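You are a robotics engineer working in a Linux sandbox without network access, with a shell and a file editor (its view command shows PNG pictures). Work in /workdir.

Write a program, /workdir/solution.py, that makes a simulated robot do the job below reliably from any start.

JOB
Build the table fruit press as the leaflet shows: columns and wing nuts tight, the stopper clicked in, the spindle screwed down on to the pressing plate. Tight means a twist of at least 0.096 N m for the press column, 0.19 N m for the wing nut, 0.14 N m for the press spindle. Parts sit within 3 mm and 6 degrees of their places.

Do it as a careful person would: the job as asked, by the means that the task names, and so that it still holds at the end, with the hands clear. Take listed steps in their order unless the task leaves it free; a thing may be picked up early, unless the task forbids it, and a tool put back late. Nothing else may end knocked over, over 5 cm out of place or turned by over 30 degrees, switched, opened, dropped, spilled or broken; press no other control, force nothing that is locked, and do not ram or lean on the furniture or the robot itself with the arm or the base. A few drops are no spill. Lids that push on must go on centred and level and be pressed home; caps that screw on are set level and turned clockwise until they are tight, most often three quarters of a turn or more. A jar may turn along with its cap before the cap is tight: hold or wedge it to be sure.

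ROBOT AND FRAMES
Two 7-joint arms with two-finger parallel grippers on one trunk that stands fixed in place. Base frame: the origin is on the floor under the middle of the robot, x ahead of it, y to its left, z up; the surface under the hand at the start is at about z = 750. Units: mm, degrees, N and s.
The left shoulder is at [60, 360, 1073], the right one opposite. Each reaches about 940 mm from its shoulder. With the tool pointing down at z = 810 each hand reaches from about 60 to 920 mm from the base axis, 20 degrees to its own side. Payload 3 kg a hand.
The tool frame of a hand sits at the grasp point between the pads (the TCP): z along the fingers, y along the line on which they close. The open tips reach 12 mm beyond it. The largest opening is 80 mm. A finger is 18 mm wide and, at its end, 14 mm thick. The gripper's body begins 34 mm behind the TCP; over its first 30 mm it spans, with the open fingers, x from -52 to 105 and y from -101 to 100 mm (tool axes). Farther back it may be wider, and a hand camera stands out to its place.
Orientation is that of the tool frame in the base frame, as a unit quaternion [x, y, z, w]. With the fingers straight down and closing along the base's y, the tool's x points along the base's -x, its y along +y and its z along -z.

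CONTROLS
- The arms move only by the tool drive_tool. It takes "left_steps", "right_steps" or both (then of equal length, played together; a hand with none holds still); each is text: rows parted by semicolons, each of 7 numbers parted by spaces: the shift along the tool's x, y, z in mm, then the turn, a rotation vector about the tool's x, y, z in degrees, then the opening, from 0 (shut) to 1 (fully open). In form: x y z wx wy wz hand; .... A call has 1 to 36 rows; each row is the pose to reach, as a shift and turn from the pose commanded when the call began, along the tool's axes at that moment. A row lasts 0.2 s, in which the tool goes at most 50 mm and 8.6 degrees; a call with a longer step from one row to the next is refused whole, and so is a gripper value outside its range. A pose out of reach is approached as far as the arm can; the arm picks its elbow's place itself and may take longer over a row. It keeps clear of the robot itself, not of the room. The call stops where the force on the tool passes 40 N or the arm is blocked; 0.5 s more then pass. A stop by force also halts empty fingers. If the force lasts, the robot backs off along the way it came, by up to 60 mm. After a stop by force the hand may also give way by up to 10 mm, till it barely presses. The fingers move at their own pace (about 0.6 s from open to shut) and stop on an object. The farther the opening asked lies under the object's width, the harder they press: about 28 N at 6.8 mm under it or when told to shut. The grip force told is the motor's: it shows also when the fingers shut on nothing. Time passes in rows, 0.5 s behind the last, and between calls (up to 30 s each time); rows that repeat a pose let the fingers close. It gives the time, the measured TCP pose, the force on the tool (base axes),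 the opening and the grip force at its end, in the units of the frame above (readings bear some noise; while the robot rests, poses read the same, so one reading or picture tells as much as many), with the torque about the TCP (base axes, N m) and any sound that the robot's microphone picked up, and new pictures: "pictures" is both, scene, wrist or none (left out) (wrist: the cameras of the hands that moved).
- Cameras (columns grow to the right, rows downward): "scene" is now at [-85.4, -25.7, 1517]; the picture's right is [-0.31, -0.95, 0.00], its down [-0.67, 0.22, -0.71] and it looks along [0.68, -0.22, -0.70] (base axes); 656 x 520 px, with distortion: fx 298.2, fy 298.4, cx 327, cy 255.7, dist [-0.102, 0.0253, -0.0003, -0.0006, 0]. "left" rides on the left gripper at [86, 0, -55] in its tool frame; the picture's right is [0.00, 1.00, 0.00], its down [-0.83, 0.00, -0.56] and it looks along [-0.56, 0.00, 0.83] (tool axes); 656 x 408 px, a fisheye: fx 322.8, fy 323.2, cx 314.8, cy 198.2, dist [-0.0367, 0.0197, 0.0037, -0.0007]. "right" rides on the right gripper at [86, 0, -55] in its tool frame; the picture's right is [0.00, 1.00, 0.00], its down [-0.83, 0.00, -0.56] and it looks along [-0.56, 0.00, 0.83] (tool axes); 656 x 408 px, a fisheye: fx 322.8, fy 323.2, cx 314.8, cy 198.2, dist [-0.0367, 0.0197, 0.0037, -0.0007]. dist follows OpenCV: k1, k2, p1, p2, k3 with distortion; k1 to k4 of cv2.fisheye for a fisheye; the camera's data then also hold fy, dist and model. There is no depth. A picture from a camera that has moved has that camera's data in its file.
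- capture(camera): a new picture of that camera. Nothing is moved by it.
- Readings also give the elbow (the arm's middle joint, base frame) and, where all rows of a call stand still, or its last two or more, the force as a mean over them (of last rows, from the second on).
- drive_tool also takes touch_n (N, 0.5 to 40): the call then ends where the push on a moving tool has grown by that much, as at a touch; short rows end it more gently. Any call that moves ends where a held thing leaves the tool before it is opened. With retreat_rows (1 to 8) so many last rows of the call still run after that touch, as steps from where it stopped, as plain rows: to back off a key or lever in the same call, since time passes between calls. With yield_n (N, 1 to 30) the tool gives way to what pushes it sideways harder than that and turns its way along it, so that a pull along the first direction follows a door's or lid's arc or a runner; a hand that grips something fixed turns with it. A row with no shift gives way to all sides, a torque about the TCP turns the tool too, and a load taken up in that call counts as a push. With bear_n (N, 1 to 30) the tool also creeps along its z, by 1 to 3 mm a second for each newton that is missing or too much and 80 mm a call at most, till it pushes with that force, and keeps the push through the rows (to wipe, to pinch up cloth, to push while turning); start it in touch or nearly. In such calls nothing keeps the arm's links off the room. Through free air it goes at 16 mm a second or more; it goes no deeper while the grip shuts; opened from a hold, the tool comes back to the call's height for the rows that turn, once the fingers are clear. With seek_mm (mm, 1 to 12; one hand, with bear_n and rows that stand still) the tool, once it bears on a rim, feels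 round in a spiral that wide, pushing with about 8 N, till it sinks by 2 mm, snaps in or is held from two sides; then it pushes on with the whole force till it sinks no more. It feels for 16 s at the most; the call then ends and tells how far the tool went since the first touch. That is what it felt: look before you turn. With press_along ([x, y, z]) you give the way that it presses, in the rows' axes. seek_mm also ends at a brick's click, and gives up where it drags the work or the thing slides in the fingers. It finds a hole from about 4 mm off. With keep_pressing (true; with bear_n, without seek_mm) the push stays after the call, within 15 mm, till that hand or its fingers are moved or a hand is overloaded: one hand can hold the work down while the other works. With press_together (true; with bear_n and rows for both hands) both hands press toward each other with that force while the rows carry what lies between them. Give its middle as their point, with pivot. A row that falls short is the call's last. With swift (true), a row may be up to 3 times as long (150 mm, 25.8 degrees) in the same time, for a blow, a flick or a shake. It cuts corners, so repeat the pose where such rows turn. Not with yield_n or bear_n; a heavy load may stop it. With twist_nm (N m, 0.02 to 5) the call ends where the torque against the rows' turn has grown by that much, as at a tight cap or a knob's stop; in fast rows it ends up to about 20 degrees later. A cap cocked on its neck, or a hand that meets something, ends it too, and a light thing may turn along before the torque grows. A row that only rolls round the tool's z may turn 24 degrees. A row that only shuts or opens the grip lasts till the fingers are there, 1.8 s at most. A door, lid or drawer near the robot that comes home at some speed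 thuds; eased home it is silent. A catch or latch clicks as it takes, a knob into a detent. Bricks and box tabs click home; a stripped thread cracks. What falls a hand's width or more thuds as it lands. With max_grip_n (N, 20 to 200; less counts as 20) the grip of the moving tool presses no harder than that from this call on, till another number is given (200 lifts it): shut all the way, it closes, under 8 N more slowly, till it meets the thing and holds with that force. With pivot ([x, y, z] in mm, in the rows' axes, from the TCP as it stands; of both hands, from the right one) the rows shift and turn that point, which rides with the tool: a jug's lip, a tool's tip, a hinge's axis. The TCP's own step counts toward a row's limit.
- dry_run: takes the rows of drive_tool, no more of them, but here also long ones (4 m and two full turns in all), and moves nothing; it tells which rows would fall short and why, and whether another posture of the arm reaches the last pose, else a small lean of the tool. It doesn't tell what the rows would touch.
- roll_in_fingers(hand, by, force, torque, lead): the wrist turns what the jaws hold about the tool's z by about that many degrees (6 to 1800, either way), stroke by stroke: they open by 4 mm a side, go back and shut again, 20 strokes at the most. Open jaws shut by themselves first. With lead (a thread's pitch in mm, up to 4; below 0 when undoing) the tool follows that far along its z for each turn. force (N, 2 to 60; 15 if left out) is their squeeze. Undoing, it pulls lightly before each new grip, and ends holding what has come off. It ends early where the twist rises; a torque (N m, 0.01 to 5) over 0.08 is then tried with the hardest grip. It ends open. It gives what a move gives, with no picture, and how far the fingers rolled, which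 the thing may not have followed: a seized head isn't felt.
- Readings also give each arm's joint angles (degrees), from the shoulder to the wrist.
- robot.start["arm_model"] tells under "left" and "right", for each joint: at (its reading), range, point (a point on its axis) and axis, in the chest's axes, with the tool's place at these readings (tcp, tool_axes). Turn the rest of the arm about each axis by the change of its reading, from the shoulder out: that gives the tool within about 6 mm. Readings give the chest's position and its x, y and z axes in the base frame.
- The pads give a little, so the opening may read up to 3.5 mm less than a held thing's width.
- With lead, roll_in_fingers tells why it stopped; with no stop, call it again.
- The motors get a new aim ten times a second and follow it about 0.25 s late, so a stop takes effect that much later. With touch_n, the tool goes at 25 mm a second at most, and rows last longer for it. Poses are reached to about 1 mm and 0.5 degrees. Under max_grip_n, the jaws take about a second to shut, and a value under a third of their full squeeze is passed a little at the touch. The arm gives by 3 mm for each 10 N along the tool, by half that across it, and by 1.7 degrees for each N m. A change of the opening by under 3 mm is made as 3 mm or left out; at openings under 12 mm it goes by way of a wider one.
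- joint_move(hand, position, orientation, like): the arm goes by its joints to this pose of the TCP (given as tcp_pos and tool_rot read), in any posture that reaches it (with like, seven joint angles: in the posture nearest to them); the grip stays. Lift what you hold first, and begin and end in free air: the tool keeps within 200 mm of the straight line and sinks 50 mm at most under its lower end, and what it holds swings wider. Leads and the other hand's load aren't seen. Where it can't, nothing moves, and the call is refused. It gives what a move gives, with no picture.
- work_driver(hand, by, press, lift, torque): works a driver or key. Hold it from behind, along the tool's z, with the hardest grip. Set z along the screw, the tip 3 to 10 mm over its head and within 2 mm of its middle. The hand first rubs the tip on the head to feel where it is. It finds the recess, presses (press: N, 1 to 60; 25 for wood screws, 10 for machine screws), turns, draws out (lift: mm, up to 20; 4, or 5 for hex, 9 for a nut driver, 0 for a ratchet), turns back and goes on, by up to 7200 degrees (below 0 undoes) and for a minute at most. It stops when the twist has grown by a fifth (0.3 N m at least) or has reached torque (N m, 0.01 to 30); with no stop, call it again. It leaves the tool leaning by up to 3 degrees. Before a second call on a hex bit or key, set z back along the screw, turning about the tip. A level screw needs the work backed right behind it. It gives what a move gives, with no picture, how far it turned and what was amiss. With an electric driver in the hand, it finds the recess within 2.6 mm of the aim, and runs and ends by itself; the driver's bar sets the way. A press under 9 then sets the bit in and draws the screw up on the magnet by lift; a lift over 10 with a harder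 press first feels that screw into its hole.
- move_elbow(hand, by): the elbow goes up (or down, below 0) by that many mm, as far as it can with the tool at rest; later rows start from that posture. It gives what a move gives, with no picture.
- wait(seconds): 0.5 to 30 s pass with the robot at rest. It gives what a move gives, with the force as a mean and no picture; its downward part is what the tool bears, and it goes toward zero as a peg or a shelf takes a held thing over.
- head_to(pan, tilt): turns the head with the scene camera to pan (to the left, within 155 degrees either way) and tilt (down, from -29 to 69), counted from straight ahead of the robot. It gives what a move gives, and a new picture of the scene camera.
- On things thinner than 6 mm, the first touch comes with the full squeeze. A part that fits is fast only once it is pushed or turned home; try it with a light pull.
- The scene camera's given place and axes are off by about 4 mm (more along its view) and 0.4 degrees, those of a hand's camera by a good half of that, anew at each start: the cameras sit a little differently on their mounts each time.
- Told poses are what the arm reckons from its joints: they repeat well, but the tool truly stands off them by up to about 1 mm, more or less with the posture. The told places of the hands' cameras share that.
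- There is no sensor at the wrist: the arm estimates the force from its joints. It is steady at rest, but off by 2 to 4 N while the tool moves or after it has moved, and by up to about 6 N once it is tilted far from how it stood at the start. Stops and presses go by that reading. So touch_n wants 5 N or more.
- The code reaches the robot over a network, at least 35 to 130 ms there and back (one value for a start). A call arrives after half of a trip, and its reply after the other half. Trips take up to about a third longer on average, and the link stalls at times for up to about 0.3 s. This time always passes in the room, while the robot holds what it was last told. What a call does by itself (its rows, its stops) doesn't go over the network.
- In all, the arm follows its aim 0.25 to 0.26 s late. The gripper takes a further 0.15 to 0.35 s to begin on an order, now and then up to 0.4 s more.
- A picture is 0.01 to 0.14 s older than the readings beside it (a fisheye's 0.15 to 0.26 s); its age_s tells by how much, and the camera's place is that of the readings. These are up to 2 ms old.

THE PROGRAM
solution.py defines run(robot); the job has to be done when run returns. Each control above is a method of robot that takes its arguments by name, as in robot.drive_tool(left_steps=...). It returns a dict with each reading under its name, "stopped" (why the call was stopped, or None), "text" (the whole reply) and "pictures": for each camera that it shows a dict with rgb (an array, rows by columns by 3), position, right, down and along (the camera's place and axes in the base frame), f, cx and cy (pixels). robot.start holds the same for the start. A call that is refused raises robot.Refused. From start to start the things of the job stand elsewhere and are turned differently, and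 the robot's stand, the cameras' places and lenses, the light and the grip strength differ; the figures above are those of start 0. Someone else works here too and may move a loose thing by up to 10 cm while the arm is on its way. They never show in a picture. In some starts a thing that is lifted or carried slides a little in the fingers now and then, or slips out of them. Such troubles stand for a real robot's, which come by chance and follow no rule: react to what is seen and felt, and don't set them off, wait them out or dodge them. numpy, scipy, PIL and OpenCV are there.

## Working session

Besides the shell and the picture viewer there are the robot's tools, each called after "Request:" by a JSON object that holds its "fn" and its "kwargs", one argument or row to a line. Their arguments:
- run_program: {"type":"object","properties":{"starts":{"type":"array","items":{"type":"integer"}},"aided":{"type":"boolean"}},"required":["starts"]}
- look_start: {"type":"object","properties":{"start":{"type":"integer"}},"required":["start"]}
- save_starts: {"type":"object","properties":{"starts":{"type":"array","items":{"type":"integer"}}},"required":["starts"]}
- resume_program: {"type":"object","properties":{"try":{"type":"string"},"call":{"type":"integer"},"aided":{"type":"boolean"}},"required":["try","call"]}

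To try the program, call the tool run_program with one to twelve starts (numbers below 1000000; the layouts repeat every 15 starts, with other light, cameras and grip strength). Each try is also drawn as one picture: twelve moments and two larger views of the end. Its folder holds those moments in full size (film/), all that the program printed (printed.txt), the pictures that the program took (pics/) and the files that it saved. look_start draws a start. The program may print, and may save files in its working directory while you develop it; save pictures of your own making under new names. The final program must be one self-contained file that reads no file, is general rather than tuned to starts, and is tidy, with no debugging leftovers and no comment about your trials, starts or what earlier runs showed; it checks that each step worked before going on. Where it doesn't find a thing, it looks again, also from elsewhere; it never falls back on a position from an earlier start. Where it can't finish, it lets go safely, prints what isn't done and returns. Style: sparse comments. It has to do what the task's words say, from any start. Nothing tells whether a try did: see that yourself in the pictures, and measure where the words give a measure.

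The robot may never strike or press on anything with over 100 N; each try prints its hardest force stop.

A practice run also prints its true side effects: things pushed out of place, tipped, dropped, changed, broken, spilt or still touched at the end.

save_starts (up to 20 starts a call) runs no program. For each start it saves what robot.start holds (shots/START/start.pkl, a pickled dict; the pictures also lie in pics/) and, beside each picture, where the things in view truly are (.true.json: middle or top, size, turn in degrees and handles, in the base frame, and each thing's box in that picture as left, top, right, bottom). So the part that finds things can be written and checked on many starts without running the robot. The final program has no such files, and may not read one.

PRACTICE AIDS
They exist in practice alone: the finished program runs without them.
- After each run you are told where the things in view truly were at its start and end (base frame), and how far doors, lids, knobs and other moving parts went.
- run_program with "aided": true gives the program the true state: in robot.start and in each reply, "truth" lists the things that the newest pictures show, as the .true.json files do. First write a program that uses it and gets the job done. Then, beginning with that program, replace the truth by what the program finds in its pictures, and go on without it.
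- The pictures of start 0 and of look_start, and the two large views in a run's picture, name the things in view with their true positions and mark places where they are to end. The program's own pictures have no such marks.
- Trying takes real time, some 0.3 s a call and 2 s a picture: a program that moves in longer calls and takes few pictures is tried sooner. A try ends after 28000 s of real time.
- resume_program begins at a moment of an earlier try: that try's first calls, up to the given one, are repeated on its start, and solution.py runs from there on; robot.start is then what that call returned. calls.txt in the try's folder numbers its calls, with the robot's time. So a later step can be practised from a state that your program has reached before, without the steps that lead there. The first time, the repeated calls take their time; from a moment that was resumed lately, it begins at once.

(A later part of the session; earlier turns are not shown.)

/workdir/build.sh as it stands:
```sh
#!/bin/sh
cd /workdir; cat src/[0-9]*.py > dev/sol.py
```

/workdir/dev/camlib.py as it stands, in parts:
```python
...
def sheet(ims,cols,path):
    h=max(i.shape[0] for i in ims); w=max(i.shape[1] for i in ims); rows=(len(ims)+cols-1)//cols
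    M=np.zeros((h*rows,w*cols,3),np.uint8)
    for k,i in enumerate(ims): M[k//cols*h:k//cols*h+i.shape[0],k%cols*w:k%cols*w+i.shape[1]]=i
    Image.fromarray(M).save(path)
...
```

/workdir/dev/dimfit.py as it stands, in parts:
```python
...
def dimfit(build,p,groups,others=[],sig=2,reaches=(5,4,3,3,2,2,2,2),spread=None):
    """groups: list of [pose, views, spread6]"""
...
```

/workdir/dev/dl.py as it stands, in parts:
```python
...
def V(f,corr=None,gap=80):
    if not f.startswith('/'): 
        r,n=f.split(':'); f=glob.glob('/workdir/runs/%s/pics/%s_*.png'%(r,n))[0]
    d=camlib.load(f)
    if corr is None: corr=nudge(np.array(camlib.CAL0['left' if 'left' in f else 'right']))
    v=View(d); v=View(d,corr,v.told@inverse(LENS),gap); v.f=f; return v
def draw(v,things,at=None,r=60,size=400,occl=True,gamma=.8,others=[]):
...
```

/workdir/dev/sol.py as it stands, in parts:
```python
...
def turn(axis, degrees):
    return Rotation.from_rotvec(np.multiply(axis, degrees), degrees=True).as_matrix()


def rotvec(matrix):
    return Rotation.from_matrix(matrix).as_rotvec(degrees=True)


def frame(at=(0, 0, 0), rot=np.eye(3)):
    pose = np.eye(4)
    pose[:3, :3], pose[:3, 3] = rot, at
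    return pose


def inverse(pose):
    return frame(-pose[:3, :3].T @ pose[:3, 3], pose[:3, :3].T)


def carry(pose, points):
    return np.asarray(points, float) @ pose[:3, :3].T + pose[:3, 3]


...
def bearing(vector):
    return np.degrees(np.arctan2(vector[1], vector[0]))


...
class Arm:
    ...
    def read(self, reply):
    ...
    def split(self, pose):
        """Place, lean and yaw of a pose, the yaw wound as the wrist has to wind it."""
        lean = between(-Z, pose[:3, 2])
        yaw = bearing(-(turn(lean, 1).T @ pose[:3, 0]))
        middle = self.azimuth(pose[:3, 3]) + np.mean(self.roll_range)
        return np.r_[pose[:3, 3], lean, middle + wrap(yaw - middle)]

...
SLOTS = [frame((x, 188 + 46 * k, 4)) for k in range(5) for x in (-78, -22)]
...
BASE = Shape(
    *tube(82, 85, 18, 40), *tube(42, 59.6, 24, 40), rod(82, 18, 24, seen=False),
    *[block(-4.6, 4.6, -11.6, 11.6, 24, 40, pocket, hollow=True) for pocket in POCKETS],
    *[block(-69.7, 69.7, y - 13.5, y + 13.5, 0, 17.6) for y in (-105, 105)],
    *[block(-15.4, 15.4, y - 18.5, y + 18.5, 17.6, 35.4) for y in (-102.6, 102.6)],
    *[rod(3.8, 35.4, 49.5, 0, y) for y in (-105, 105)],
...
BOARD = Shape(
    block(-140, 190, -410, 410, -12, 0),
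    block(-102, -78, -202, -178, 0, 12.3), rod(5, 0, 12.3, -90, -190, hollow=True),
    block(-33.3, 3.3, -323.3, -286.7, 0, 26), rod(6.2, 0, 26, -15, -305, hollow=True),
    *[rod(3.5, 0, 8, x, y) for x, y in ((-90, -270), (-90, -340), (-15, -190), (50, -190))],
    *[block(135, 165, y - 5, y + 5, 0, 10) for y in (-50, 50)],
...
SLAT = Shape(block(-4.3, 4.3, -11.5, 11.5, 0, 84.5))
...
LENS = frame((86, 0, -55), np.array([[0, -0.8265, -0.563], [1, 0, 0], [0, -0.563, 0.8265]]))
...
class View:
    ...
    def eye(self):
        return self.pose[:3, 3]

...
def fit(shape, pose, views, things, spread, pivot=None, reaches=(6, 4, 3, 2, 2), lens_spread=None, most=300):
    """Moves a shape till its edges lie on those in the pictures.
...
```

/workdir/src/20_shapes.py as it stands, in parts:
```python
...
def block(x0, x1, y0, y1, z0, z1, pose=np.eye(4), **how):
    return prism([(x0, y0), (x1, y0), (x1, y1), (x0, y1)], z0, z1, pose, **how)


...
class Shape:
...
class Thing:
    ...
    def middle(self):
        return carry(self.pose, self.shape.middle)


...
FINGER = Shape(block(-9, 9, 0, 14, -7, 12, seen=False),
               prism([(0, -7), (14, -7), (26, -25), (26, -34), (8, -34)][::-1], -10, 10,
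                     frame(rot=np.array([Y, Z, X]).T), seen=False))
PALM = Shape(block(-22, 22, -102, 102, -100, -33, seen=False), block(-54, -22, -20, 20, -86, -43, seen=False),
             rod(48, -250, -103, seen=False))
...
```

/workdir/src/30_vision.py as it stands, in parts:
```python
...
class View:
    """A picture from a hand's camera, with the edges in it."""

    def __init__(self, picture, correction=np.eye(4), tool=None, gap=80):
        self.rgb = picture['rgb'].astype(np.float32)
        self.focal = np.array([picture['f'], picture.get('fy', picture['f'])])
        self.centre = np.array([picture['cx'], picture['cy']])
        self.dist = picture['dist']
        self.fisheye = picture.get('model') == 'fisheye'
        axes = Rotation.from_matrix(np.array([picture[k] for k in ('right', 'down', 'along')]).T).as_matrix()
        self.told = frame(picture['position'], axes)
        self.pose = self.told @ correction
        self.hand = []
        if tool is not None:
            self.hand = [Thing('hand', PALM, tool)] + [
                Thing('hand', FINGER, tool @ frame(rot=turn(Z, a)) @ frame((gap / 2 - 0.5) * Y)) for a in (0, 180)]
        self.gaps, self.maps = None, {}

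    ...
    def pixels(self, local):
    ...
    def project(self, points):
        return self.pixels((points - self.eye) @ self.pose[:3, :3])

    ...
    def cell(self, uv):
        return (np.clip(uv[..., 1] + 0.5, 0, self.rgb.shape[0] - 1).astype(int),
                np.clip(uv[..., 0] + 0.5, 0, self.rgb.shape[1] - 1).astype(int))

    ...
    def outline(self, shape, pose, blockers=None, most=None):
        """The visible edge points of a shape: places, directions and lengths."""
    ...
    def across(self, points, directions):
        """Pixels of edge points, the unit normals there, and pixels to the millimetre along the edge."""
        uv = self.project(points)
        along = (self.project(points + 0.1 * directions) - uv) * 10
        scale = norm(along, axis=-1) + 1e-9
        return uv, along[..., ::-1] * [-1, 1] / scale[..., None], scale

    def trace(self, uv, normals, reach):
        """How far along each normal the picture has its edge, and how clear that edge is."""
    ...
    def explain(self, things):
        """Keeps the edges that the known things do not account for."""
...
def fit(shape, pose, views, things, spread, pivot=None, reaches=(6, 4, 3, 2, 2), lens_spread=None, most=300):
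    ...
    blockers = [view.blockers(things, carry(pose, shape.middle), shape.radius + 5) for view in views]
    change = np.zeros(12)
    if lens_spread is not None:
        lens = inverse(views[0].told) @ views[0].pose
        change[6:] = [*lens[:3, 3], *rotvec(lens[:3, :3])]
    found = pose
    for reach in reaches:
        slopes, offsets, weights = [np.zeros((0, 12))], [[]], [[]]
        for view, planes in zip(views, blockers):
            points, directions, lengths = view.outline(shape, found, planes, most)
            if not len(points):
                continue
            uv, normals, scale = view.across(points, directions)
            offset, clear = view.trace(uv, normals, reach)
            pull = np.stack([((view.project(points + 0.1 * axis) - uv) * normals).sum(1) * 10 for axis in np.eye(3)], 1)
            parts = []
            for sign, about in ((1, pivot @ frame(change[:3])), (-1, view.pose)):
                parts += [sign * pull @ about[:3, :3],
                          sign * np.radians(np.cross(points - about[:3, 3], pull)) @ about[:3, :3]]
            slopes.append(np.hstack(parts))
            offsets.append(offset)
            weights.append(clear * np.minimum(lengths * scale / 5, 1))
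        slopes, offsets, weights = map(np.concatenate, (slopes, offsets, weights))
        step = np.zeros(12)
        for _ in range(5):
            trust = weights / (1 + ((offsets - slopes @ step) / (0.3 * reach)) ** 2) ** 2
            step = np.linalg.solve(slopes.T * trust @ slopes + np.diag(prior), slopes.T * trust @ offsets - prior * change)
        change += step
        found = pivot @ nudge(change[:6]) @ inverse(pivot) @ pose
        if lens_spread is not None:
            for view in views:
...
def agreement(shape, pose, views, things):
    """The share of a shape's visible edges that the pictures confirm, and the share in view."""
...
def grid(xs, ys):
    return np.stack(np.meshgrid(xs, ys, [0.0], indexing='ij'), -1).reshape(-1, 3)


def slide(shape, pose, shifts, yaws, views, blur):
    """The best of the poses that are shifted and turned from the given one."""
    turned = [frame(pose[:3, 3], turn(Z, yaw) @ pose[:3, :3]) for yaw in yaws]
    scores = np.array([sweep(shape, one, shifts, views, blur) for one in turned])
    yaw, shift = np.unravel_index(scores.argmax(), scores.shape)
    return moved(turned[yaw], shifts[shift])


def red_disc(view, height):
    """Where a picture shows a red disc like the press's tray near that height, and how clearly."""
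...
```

```bash
cd /workdir && cat > dev/surv.py <<'E'
from dl import *
import pickle
def truth(k):
    return json.load(open('/workdir/shots/%d/pics/000_scene.true.json'%k))['things']
def load(k):
    fs=sorted(glob.glob('/workdir/runs/010_start%d/pics/*.png'%k))
    L=[V(f,np.eye(4)) for f in fs if 'left' in f and '000_' not in f]
    R=[V(f,np.eye(4)) for f in fs if 'right' in f and '000_' not in f]
    return View(camlib.load(fs[2])),L,R
def calib(k):
    sc,L,R=load(k)
    at,_=red_disc(sc,795); pose=frame((*at[:2],762))
    for v in R[:4]: v.explain([])
    pose=slide(BASE,pose,grid(*[np.arange(-32,33,4)]*2),(-8,-4,0,4,8),R[:4],4)
    pose=fit(BASE,pose,R[:4],[],(10,10,8,.01,.01,5),pose,(10,8,6,4,3,2,2),(4,4,4,.5,.5,.5),500)
    lr=inverse(R[0].told)@R[0].pose
    for v in R: v.pose=v.told@lr
    return pose,L,R,lr
if __name__=='__main__':
  out={}
  for k in (1,2,3,5,6,7,9,11,12,13):
    t=time.time(); pose,L,R,lr=calib(k)
    c=[np.array(t['centre'])-[150,0,21] for t in truth(k) if t['name']=='cross bar'][0]
    base=Thing('base',BASE,pose)
    bench=Shape(*[]) if 0 else None
    bp=fit(BOARD,pose,R,[base],(1.5,1.5,.01,.01,.01,1),pose,most=600)
    things=[base,Thing('board',BOARD,bp)]+[Thing('s',SLAT,bp@s) for s in SLOTS]
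    print(k,pose[:3,3]-c,round(bearing(pose[:3,0]),2),'board',bp[:3,3]-c,round(bearing(bp[:3,0]),2),'lens',lr[:3,3],rotvec(lr[:3,:3]),'agree %.2f'%agreement(BASE,pose,R[:4],[])[0],round(time.time()-t,1))
    out[k]=(pose,bp,lr)
  pickle.dump(out,open('/workdir/dev/cal.pkl','wb'))
E
python dev/surv.py
```

```text
1 [ 0.76  0.2  -0.94] -0.08 board [ 0.67  0.15 -0.95] -0.09 lens [-0.25  0.21 -4.34] [0.   0.07 0.26] agree 0.60 1.4
2 [ 1.61 -0.56  5.36] 0.26 board [ 1.36 -0.83  5.36] 0.2 lens [ 1.01  4.08 -5.59] [ 0.39  0.11 -0.44] agree 0.64 1.3
3 [-0.39 -0.17  3.47] 0.38 board [-1.04  0.11  3.47] 0.35 lens [-0.45  3.77 -1.67] [0.09 0.13 0.01] agree 0.61 1.0
5 [-0.41  1.19  0.67] -0.32 board [-0.41  0.94  0.67] -0.31 lens [ 2.09  0.6  -0.35] [-0.25 -0.17  0.23] agree 0.64 1.1
6 [0.43 1.4  2.  ] 0.24 board [-0.03  1.47  2.  ] 0.17 lens [ 1.03  1.5  -6.52] [-0.03  0.43  0.14] agree 0.57 1.1
7 [-0.64  0.29  1.22] 0.16 board [-1.16  0.28  1.22] 0.16 lens [ 2.15 -0.25  1.3 ] [ 0.12  0.13 -0.12] agree 0.60 1.0
9 [ 0.06 -0.58 -0.01] 0.11 board [-0.04 -0.58 -0.01] 0.07 lens [-0.51 -0.33  2.3 ] [-0.05 -0.05 -0.03] agree 0.64 1.1
11 [-1.81  0.78  1.9 ] 0.21 board [-2.37  0.78  1.9 ] 0.17 lens [2.41 1.43 0.28] [-0.25  0.12  0.04] agree 0.63 1.1
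12 [ 0.17 -1.69 -0.86] -0.09 board [ 0.23 -1.6  -0.86] -0.11 lens [ 0.64 -0.34 -1.19] [0.02 0.17 0.09] agree 0.63 1.0
13 [-0.43 -0.32  2.37] 0.15 board [-0.58 -0.55  2.37] 0.16 lens [ 0.08  1.89 -1.73] [0.13 0.05 0.13] agree 0.58 1.1
```

```bash
cd /workdir && cat > dev/t7.py <<'E'
from dimfit import *
def pad(w,y0,y1,y2,z0,z1,w2):
    return Shape(block(-w,w,y0,y1,z0,z1),block(-w2,w2,y1,y2,z0,z1))
def both(gap):
    def f(**k):
        w,y0,y1,y2,z0,z1,w2=[k[n] for n in 'w y0 y1 y2 z0 z1 w2'.split()]
        return Shape(*[b for a in (0,180) for b in (block(-w,w,y0,y1,z0,z1,frame(rot=turn(Z,a))@frame(gap/2*Y)),block(-w2,w2,y1,y2,z0,z1,frame(rot=turn(Z,a))@frame(gap/2*Y)))])
    return f
ims=[]
for names,gap in ((['004_start0:019','004_start0:022','004_start0:025','003_start0:044','003_start0:046'],79.9),(['004_start0:031','004_start0:034','003_start0:059','003_start0:061'],79.9),(['010_start0:070'],32)):
    vs=[V(n) for n in names]
    for v in vs: v.hand=[]
    S,P=dimfit(both(gap),dict(w=8.7,y0=1.5,y1=9.5,y2=13.5,z0=-6,z1=11.7,w2=8.7),[[v.told@inverse(LENS),[v],np.zeros(6)] for v in vs],reaches=(6,5,4,3,2,2))
    for sg in (1,-1): ims.append(draw(vs[0],[Thing('p',S,P[0])],carry(P[0],[0,sg*(gap/2+8),-5]),30,600,gamma=.6))
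sheet(ims[::2]+ims[1::2],3,'/workdir/v.png')
E
python dev/t7.py | grep w=
```

```text
w=8.97(0.06) y0=0.60(0.04) y1=9.10(0.05) y2=14.19(0.08) z0=-5.14(0.04) z1=9.71(0.07) w2=9.13(0.09)
w=8.41(0.08) y0=0.91(0.05) y1=9.77(0.07) y2=14.68(0.09) z0=-5.39(0.06) z1=11.46(0.08) w2=8.42(0.10)
w=9.19(0.14) y0=0.40(0.06) y1=8.84(0.05) y2=13.85(0.10) z0=-5.04(0.08) z1=9.55(0.12) w2=9.26(0.17)
```

View /workdir/v.png

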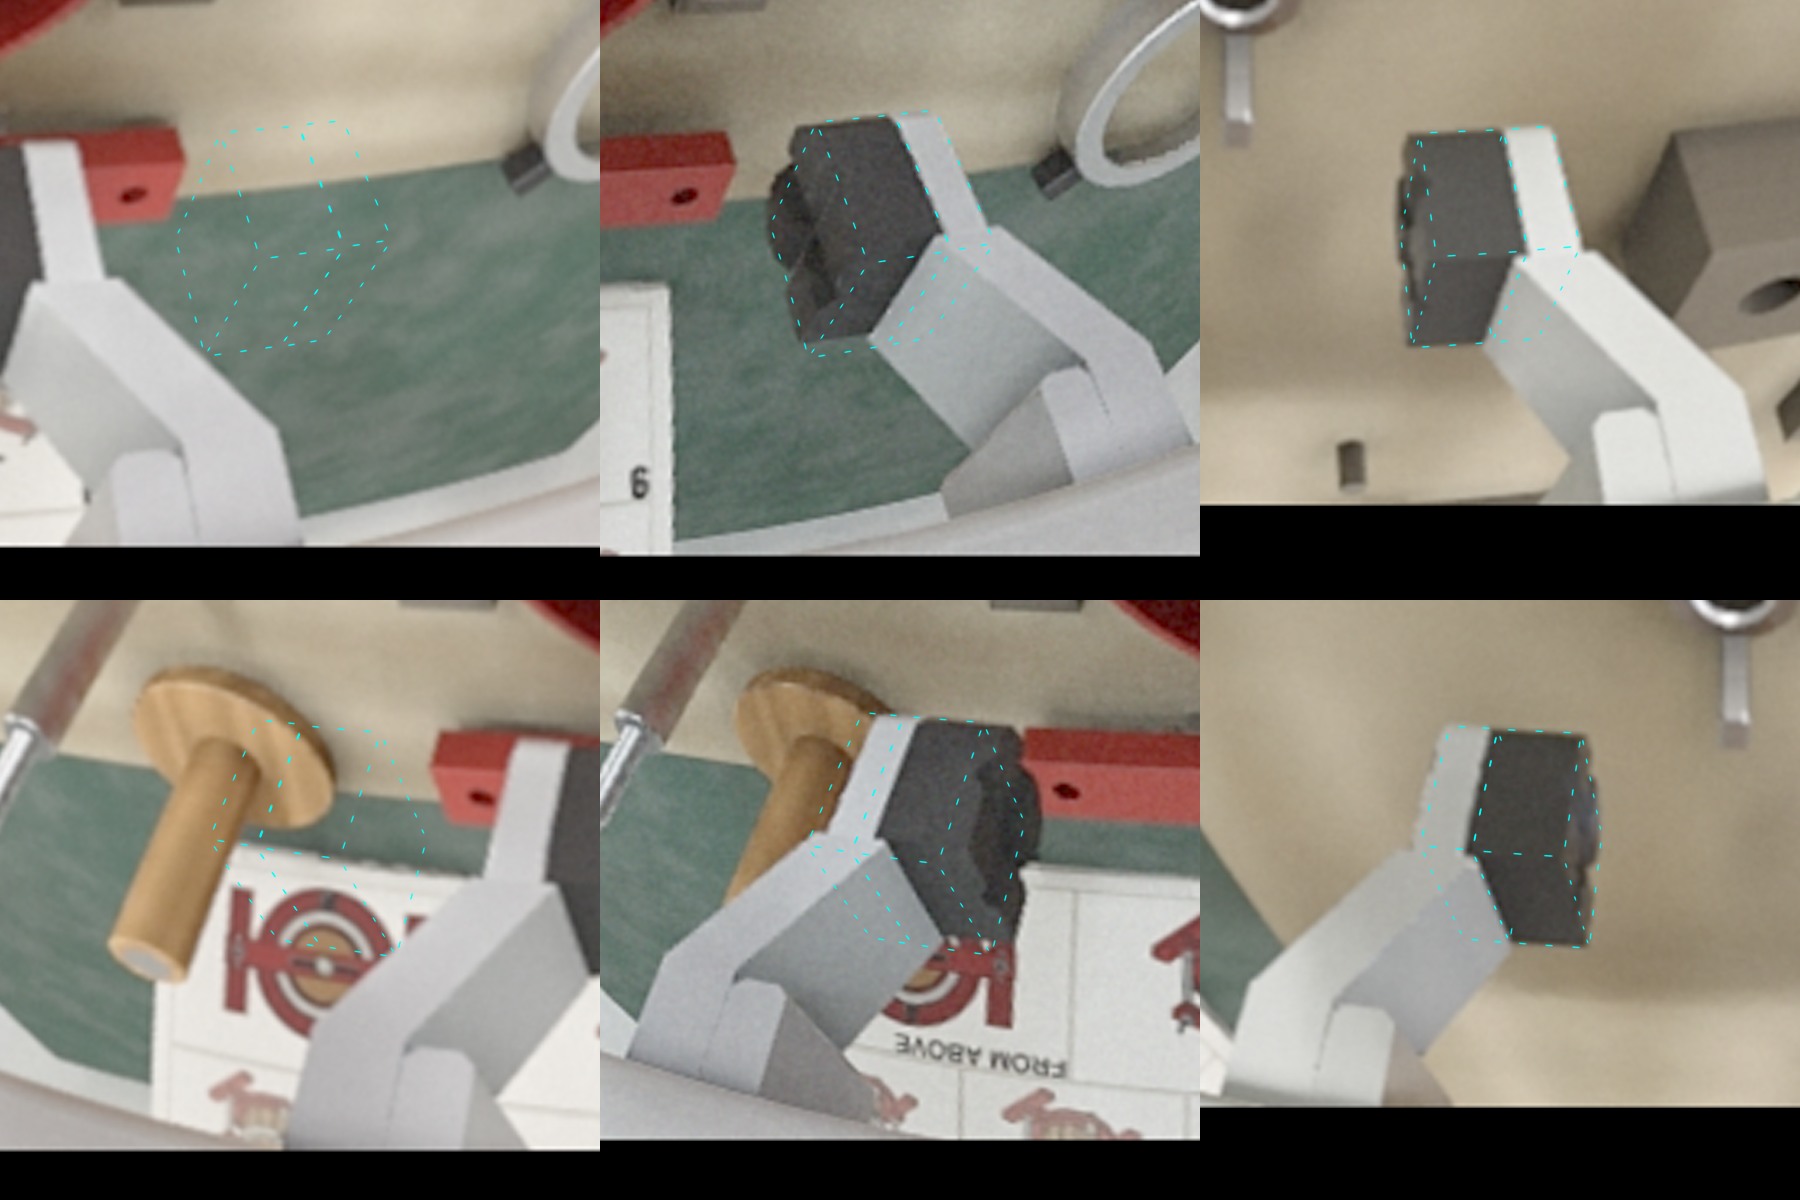

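```bash
cd /workdir && python - <<'E'
s=open('src/20_shapes.py').read()
s=s.replace("PALM = Shape(","STRIP = Shape(block(8.6, 8.7, 9.3, 14.3, -4.5, 11.4))\nPALM = Shape(")
open('src/20_shapes.py','w').write(s)
s=open('src/30_vision.py').read()
s=s.replace("""        self.hand = []
        if tool is not None:
            self.hand = [Thing('hand', PALM, tool)] + [
                Thing('hand', FINGER, tool @ frame(rot=turn(Z, a)) @ frame((gap / 2 - 0.5) * Y)) for a in (0, 180)]
""","""        self.hand, self.strips = [], []
        if gap is not None:
            tool = self.told @ inverse(LENS)
            self.hand = [Thing('hand', PALM, tool)] + [
                Thing('hand', FINGER, tool @ frame(rot=turn(Z, a)) @ frame((gap / 2 - 0.5) * Y)) for a in (0, 180)]
            self.strips = [tool @ frame(gap / 2 * Y), tool @ frame(-(gap / 2 + 2 * STRIP.middle[1]) * Y)]
""").replace("correction=np.eye(4), tool=None, gap=80):","correction=np.eye(4), gap=None):")
a=s.index("        for view, planes in zip(views, blockers):"); b=s.index("        slopes, offsets, weights = map(")
s=s[:a]+'''        outlines = [(view, 1, view.outline(shape, found, planes, most)) for view, planes in zip(views, blockers)]
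        if lens_spread is not None:
            outlines += [(view, 0, view.outline(STRIP, strip)) for view in views for strip in view.strips]
        for view, free, (points, directions, lengths) in outlines:
            if not len(points):
                continue
            uv, normals, scale = view.across(points, directions)
            offset, clear = view.trace(uv, normals, reach)
            pull = np.stack([((view.project(points + 0.1 * axis) - uv) * normals).sum(1) * 10 for axis in np.eye(3)], 1)
            parts = []
            for sign, about in ((free, pivot @ frame(change[:3])), (-1, view.pose)):
                parts += [sign * pull @ about[:3, :3],
                          sign * np.radians(np.cross(points - about[:3, 3], pull)) @ about[:3, :3]]
            slopes.append(np.hstack(parts))
            offsets.append(offset)
            weights.append(clear * np.minimum(lengths * scale / 5, 1))
'''+s[b:]
open('src/30_vision.py','w').write(s)
s=open('dev/dl.py').read()
s=s.replace("v=View(d); v=View(d,corr,v.told@inverse(LENS),gap)","v=View(d,corr,gap)").replace("gap=80","gap=79.9")
open('dev/dl.py','w').write(s)
E
sh build.sh; cat > dev/t8.py <<'E'
from surv import *
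import sol
ims=[]
for k in (1,2,3,5,6,7,9,11,12,13):
    sc,L,R=load(k)
    c=np.array([np.array(t['centre'])-[150,0,21] for t in truth(k) if t['name']=='cross bar'][0])
    row=[]
    for vs in (R[:4],L):
        vs0=vs
        p=fit(STRIP,vs[0].strips[0],[],[],np.zeros(6))
        # lens from fingers only, then jointly
        fit(BASE,frame((0,0,0)),vs,[],np.zeros(6),None,(16,12,8,5),(4,4,4,.01,.01,.01),500)
        l0=inverse(vs[0].told)@vs[0].pose
        if vs is L: ims.append(draw(vs[0],[Thing('s',STRIP,s) for s in vs[0].strips],carry(vs[0].strips[0],[0,10,3]),22,380,occl=False)); continue
        for v in vs: v.explain([])
        pose=slide(BASE,frame(c+[11,-7,0]),grid(*[np.arange(-32,33,4)]*2),(-8,-4,0,4,8),vs,4)
        pose=fit(BASE,pose,vs,[],(10,10,8,.01,.01,5),pose,(8,6,4,3,2,2),(4,4,4,.5,.5,.5),500)
        lr=inverse(vs[0].told)@vs[0].pose
        print(k,pose[:3,3]-c,round(bearing(pose[:3,0]),2),'lens',lr[:3,3],rotvec(lr[:3,:3]),l0[:3,3])
        ims.append(draw(vs[0],[Thing('s',STRIP,s) for s in vs[0].strips],carry(vs[0].strips[1],[0,10,3]),22,380,occl=False))
sheet(ims[:15],5,'/workdir/v.png')
E
python dev/t8.py
```

```text
1 [ 0.78  0.19 -2.08] -0.21 lens [-0.25  0.3  -3.21] [0.13 0.06 0.37] [-0.5  -0.24 -2.55]
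2 [ 1.61 -0.74 -1.74] -0.29 lens [0.4  0.93 0.96] [0.31 0.14 0.14] [0.54 0.24 1.45]
3 [-0.33 -0.14  3.16] 0.27 lens [-0.81  4.5  -1.29] [0.3  0.2  0.13] [-0.56  0.67  3.88]
5 [-0.32  1.12 -0.66] -0.45 lens [ 1.81 -0.24  0.89] [-0.31 -0.13  0.39] [-0.43 -1.12 -1.65]
6 [0.45 1.5  2.25] 0.17 lens [ 0.89  3.44 -6.62] [0.41 0.47 0.18] [ 1.63 -0.09 -1.92]
7 [-0.56  0.14 -0.94] -0.03 lens [ 2.08 -2.07  3.27] [-0.1   0.1   0.09] [ 0.26 -3.44  0.06]
9 [ 0.12 -0.6  -1.75] -0.13 lens [-0.93 -0.3   3.98] [0.13 0.01 0.21] [-1.11 -0.69  4.42]
11 [-3.96 -2.59  0.75] 0.18 lens [-0.26 -2.39  0.41] [-0.56 -0.04  0.07] [-0.45 -1.56  0.02]
12 [ 0.13 -1.59 -0.22] -0.02 lens [ 1.12  1.56 -1.74] [ 0.41  0.09 -0.  ] [ 1.31 -0.62  0.88]
13 [-0.38 -0.26  1.26] -0.01 lens [-0.02  2.86 -0.61] [0.47 0.06 0.28] [-0.18  0.06  2.82]
```

View /workdir/v.png

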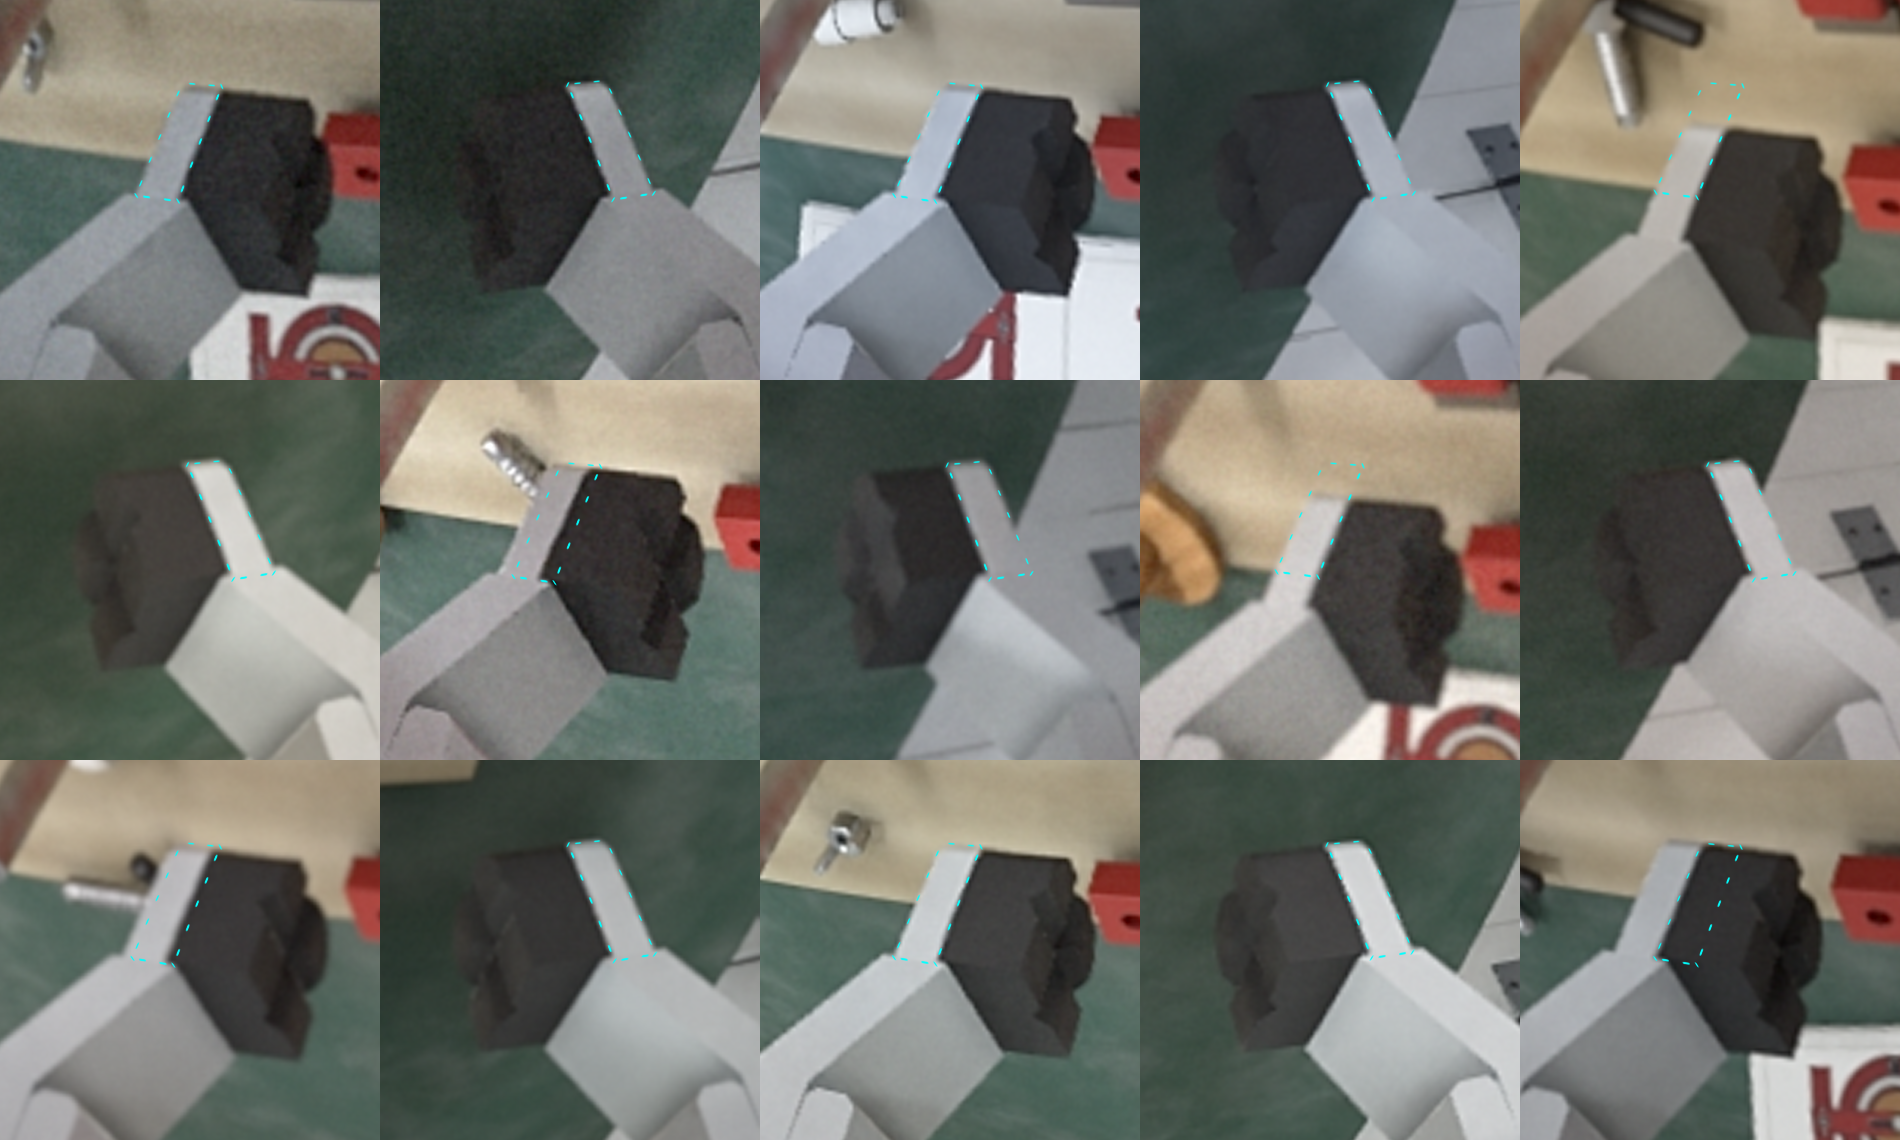

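```bash
cd /workdir && cat >> src/30_vision.py <<'E'


def find_fingers(views):
    """Sets the views right, roughly, by where they show the black pads end."""
    side, tip = np.linspace(-3, 10, 6), np.linspace(3, 8, 4)
    dark = np.r_[np.outer(side, Z) + [8.7, 8.5, 0], np.outer(tip, Y) + [8.7, 0, 10.2], np.outer(tip, Y) + [-7.5, 0, -5]]
    light = dark + np.repeat([[0, 1.6, 0], [0, 0, 2.4], [-2.6, 0, 0]], [6, 4, 4], 0)
    shifts, score = np.mgrid[-9:9.1:0.75, -9:9.1:0.75, -9:9.1:0.75].reshape(3, -1).T, 0
    for view in views:
        grey = np.log(view.rgb.mean(2) + 10)
        for points, sign in ((light, 1), (dark, -1)):
            points = points + view.gap / 2 * Y
            local = carry(inverse(LENS), np.r_[points, points * [1, -1, 1]])
            score = score + sign * grey[view.cell(view.pixels(local - shifts[:, None]))].sum(1)
    for view in views:
        view.pose = view.told @ frame(shifts[np.argmax(score)])
E
sed -i 's/        self.hand, self.strips = \[\], \[\]/        self.gap, self.hand, self.strips = gap, [], []/' src/30_vision.py
sh build.sh; cat > dev/t8.py <<'E'
from surv import *
import sol
ims=[]
for k in (1,2,3,5,6,7,9,11,12,13):
    sc,L,R=load(k)
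    c=np.array([np.array(t['centre'])-[150,0,21] for t in truth(k) if t['name']=='cross bar'][0])
    vs=R[:4]
    find_fingers(vs); l0=inverse(vs[0].told)@vs[0].pose
    for v in vs: v.explain([])
    pose=slide(BASE,frame(c+[11,-7,0]),grid(*[np.arange(-32,33,4)]*2),(-8,-4,0,4,8),vs,4)
    p0=pose
    pose=fit(BASE,pose,vs,[],(10,10,8,.01,.01,5),pose,(8,6,4),None,500)
    pose=fit(BASE,pose,vs,[],(10,10,8,.01,.01,5),pose,(4,3,3,2,2),(4,4,4,.5,.5,.5),500)
    lr=inverse(vs[0].told)@vs[0].pose
    print(k,p0[:2,3]-c[:2],pose[:3,3]-c,round(bearing(pose[:3,0]),2),'lens',lr[:3,3],rotvec(lr[:3,:3]),l0[:3,3], [round(agreement(BASE,pose,[v],[])[0],2) for v in vs])
    ims.append(draw(vs[0],[Thing('s',STRIP,s) for s in vs[0].strips],carry(vs[0].strips[1],[0,10,3]),22,300,occl=False))
sheet(ims[:15],5,'/workdir/v.png')
E
python dev/t8.py
```

```text
1 [-1.  1.] [ 0.78  0.18 -2.09] -0.21 lens [-0.25  0.3  -3.2 ] [0.13 0.06 0.37] [-0.75  0.   -3.75] [np.float64(0.56), np.float64(0.6), np.float64(0.63), np.float64(0.59)]
2 [ 3. -3.] [ 1.7  -0.6   3.15] -0.07 lens [-0.14  4.25 -3.34] [ 0.65  0.32 -0.09] [0.75 0.75 0.  ] [np.float64(0.54), np.float64(0.67), np.float64(0.65), np.float64(0.64)]
3 [-1. -3.] [-0.33 -0.15  3.13] 0.27 lens [-0.8   4.48 -1.26] [0.3  0.2  0.13] [-0.75  0.75  3.  ] [np.float64(0.59), np.float64(0.64), np.float64(0.62), np.float64(0.61)]
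5 [-1.  1.] [-0.43  1.29  1.41] -0.22 lens [ 2.14  2.37 -1.  ] [ 0.08 -0.15  0.19] [2.25 0.75 2.25] [np.float64(0.63), np.float64(0.66), np.float64(0.64), np.float64(0.61)]
6 [-1.  1.] [0.45 1.5  2.28] 0.17 lens [ 0.89  3.47 -6.65] [0.41 0.47 0.18] [ 1.5  0.  -3. ] [np.float64(0.54), np.float64(0.58), np.float64(0.55), np.float64(0.53)]
7 [-1.  1.] [-0.65  0.36  1.52] 0.19 lens [2.32 0.84 1.07] [ 0.35  0.1  -0.14] [ 3.   -2.25  4.5 ] [np.float64(0.59), np.float64(0.61), np.float64(0.58), np.float64(0.57)]
9 [-1. -3.] [ 0.12 -0.6  -1.75] -0.13 lens [-0.93 -0.3   3.98] [0.13 0.01 0.21] [-1.5  -0.75  3.  ] [np.float64(0.57), np.float64(0.68), np.float64(0.67), np.float64(0.63)]
11 [-1.  1.] [-1.71  0.77  0.7 ] 0.01 lens [1.89 1.88 1.47] [-0.02  0.21  0.26] [ 2.25 -0.    3.75] [np.float64(0.58), np.float64(0.65), np.float64(0.63), np.float64(0.61)]
12 [-1. -3.] [ 0.13 -1.59 -0.22] -0.02 lens [ 1.13  1.57 -1.75] [ 0.41  0.09 -0.  ] [ 1.5  -0.75  0.75] [np.float64(0.6), np.float64(0.65), np.float64(0.65), np.float64(0.58)]
13 [-1.  1.] [-0.38 -0.24  1.95] 0.06 lens [-0.08  3.29 -1.25] [0.51 0.08 0.24] [0.   0.   2.25] [np.float64(0.56), np.float64(0.57), np.float64(0.57), np.float64(0.55)]
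```

View /workdir/v.png

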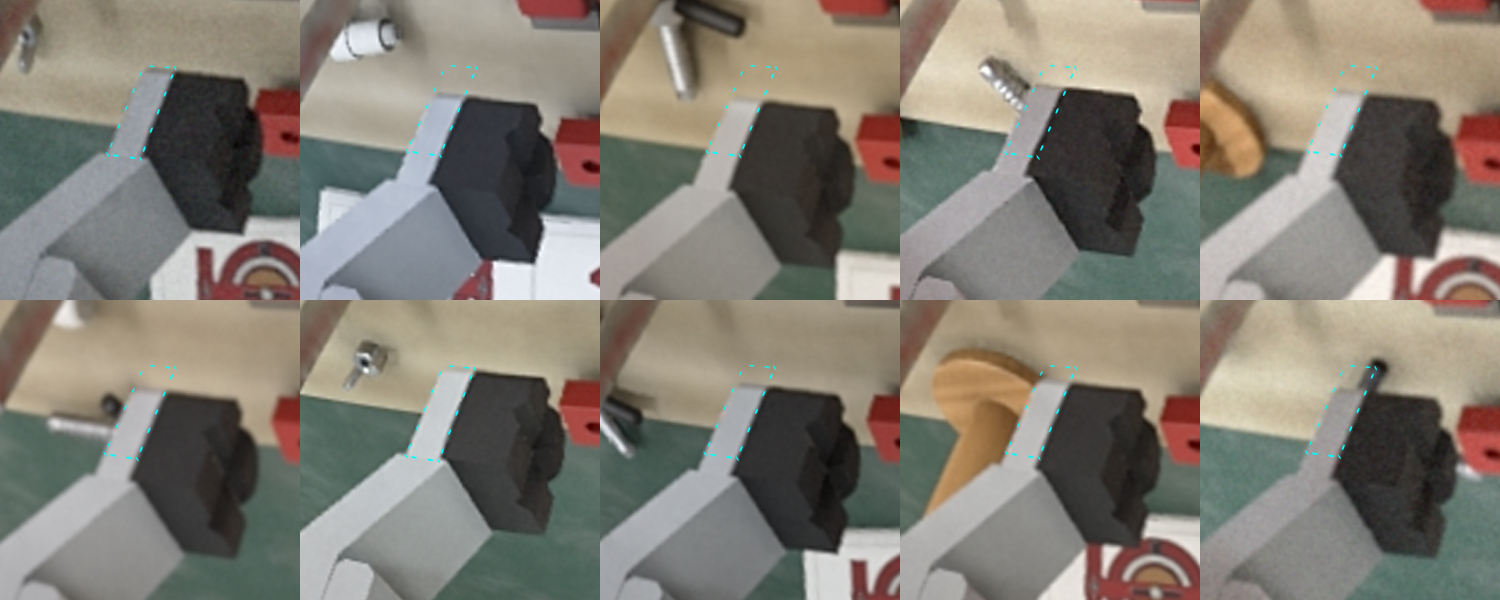

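```bash
cd /workdir && python - <<'E'
s=open('src/20_shapes.py').read()
s=s.replace("STRIP = Shape(block(8.6, 8.7, 9.3, 14.3, -4.5, 11.4))\n","""PAD = Shape(block(-8.7, 8.7, 0, 9.3, -5.4, 11), block(8.6, 8.7, 9.3, 14.3, -4.5, 11.4))
PAD.edges = PAD.edges[(PAD.edges[:, 1] > 2) & ((PAD.edges[:, 1] < 9) | (PAD.edges[:, 0] > 8.65) & (PAD.edges[:, 5] > 0.9))]
""")
open('src/20_shapes.py','w').write(s)
s=open('src/30_vision.py').read()
s=s.replace("self.gap, self.hand, self.strips = gap, [], []","self.gap, self.hand = gap, []")
s=s.replace("            self.strips = [tool @ frame(gap / 2 * Y), tool @ frame(-(gap / 2 + 2 * STRIP.middle[1]) * Y)]\n","")
s=s.replace("""            outlines += [(view, 0, view.outline(STRIP, strip)) for view in views for strip in view.strips]
""","""            outlines += [(view, 0, view.outline(PAD, view.told @ inverse(LENS) @ frame(view.gap / 2 * y, np.array([X, y, Z]))))
                         for view in views for y in (Y, -Y)]
""")
s=s.replace("weights.append(clear * np.minimum(lengths * scale / 5, 1))","weights.append(clear * np.minimum(lengths * scale / 5, 1) * (1 if free else 10))")
open('src/30_vision.py','w').write(s)
E
sh build.sh; sed -i "s/ims.append(draw(vs\[0\].*/T=vs[0].told@inverse(LENS)@frame(-40*Y,np.array([X,-Y,Z])); ims.append(draw(vs[0],[Thing('s',PAD,T)],carry(T,[0,8,0]),20,300,occl=False,gamma=.6))/; s/, \[round(agreement.*/)/" dev/t8.py; python dev/t8.py
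```

```text
1 [-1.  1.] [ 0.74  0.24 -1.13] -0.03 lens [-0.59  0.93 -4.03] [0.18 0.15 0.2 ] [-0.75  0.   -3.75]
2 [ 3. -3.] [ 1.61 -0.69 -0.48] -0.12 lens [ 0.09  1.71 -0.1 ] [0.38 0.23 0.01] [0.75 0.75 0.  ]
3 [-1. -3.] [-0.44 -0.33 -2.56] 0.09 lens [-0.33  0.54  3.79] [-0.11  0.05  0.31] [-0.75  0.75  3.  ]
5 [-1.  1.] [-0.38  1.35 -1.42] -0.05 lens [2.19 1.31 1.66] [ 0.14 -0.13 -0.06] [2.25 0.75 2.25]
6 [-1.  1.] [ 0.4   1.4  -2.29] 0.18 lens [ 1.08  0.37 -2.47] [0.12 0.4  0.21] [ 1.5  0.  -3. ]
7 [-1.  1.] [-0.7   0.24 -2.13] -0.03 lens [ 2.65 -1.69  4.46] [ 0.11 -0.   -0.02] [ 3.   -2.25  4.5 ]
9 [-1. -3.] [ 0.1  -0.58 -1.83] -0.08 lens [-1.02 -0.36  4.07] [0.13 0.04 0.17] [-1.5  -0.75  3.  ]
11 [-1.  1.] [-1.8   0.72 -2.37] 0.04 lens [ 1.89 -0.26  4.3 ] [-0.24  0.2   0.24] [ 2.25 -0.    3.75]
12 [-1. -3.] [ 0.15 -1.62 -2.5 ] 0.12 lens [ 1.06 -0.07  0.44] [ 0.26  0.1  -0.05] [ 1.5  -0.75  0.75]
13 [-1.  1.] [-0.46 -0.3  -2.04] 0.11 lens [-0.17  0.53  2.48] [0.24 0.1  0.19] [0.   0.   2.25]
```

View /workdir/v.png

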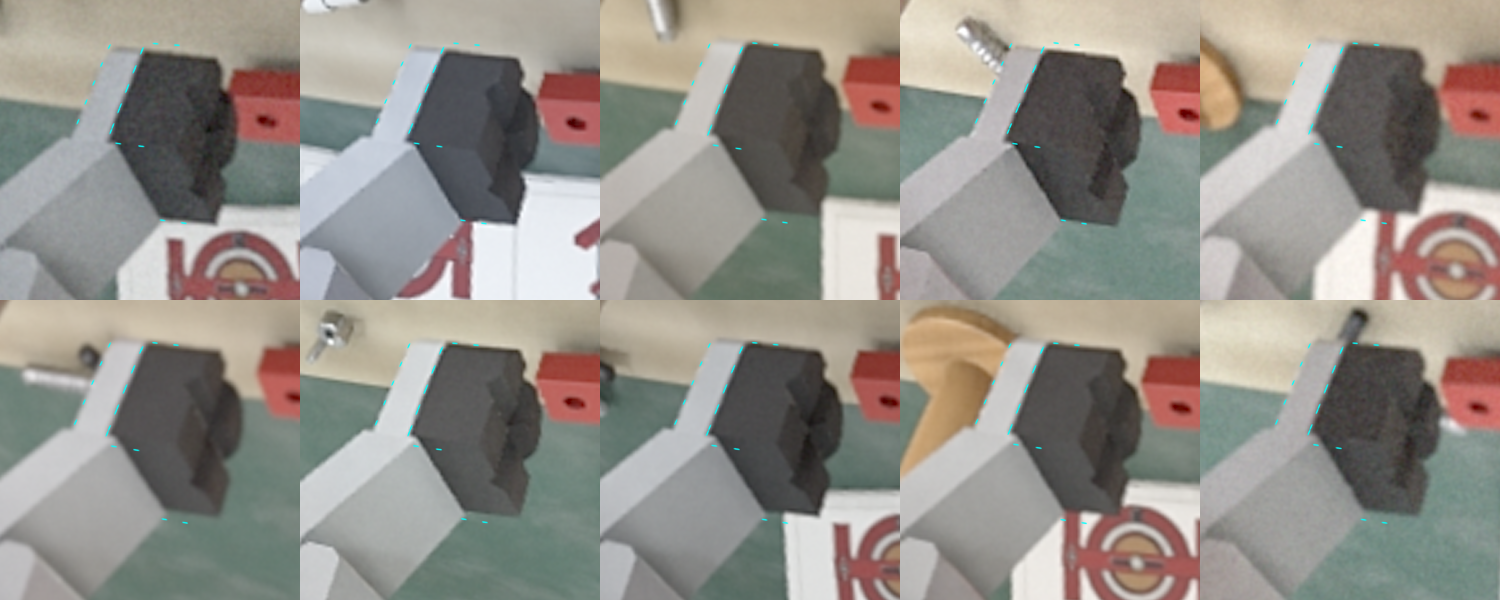

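```bash
cd /workdir && sed -i 's/block(-8.7, 8.7, 0, 9.3, -5.4, 11), block(8.6, 8.7, 9.3, 14.3, -4.5, 11.4)/block(-8.7, 8.7, 0, 9.3, -6.3, 8.8), block(8.6, 8.7, 9.3, 14.2, -6, 9)/' src/20_shapes.py && sed -i 's/side, tip = np.linspace(-3, 10, 6)/side, tip = np.linspace(-5, 8, 6)/; s/\[8.7, 0, 10.2\]/[8.7, 0, 7.6]/; s/\[-7.5, 0, -5\]/[-7.4, 0, -6.3]/' src/30_vision.py && sh build.sh && python dev/t8.py
```

```text
1 [3. 1.] [ 0.74  0.28 -0.37] 0.03 lens [-0.7   1.57 -4.72] [0.25 0.18 0.15] [-0.75  0.75 -5.25]
2 [ 3. -3.] [ 1.62 -0.67  0.42] -0.15 lens [ 0.06  2.39 -0.86] [ 0.46  0.25 -0.  ] [ 0.75  1.5  -0.75]
3 [-1. -3.] [-0.4  -0.28 -0.29] 0.17 lens [-0.52  2.12  1.82] [0.06 0.11 0.23] [-0.75  2.25  1.5 ]
5 [-1.  1.] [-0.4   1.42 -0.59] 0.1 lens [1.73 1.98 0.86] [ 0.22  0.01 -0.22] [2.25 1.5  0.75]
6 [3. 1.] [ 0.45  1.44 -0.02] 0.11 lens [ 1.04  1.94 -4.5 ] [0.28 0.42 0.21] [ 1.5  1.5 -4.5]
7 [-1.  1.] [-0.65  0.3   0.08] 0.08 lens [ 2.49 -0.14  2.44] [ 0.27  0.05 -0.09] [ 3.   -0.75  2.25]
9 [-1.  1.] [ 0.11 -0.5   0.17] 0.03 lens [-1.25  1.14  2.26] [0.29 0.11 0.08] [-0.75  0.75  2.25]
11 [-1.  1.] [-1.79  0.79 -0.32] 0.18 lens [1.52 1.17 2.51] [-0.1   0.31  0.09] [2.25 1.5  2.25]
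12 [-1. -3.] [ 0.12 -1.57 -0.37] 0.15 lens [ 0.91  1.47 -1.51] [ 0.4   0.15 -0.11] [ 1.5   0.75 -1.5 ]
13 [-1.  1.] [-0.44 -0.26  0.1 ] 0.06 lens [-0.13  2.06  0.53] [0.39 0.08 0.19] [0.   1.5  0.75]
```

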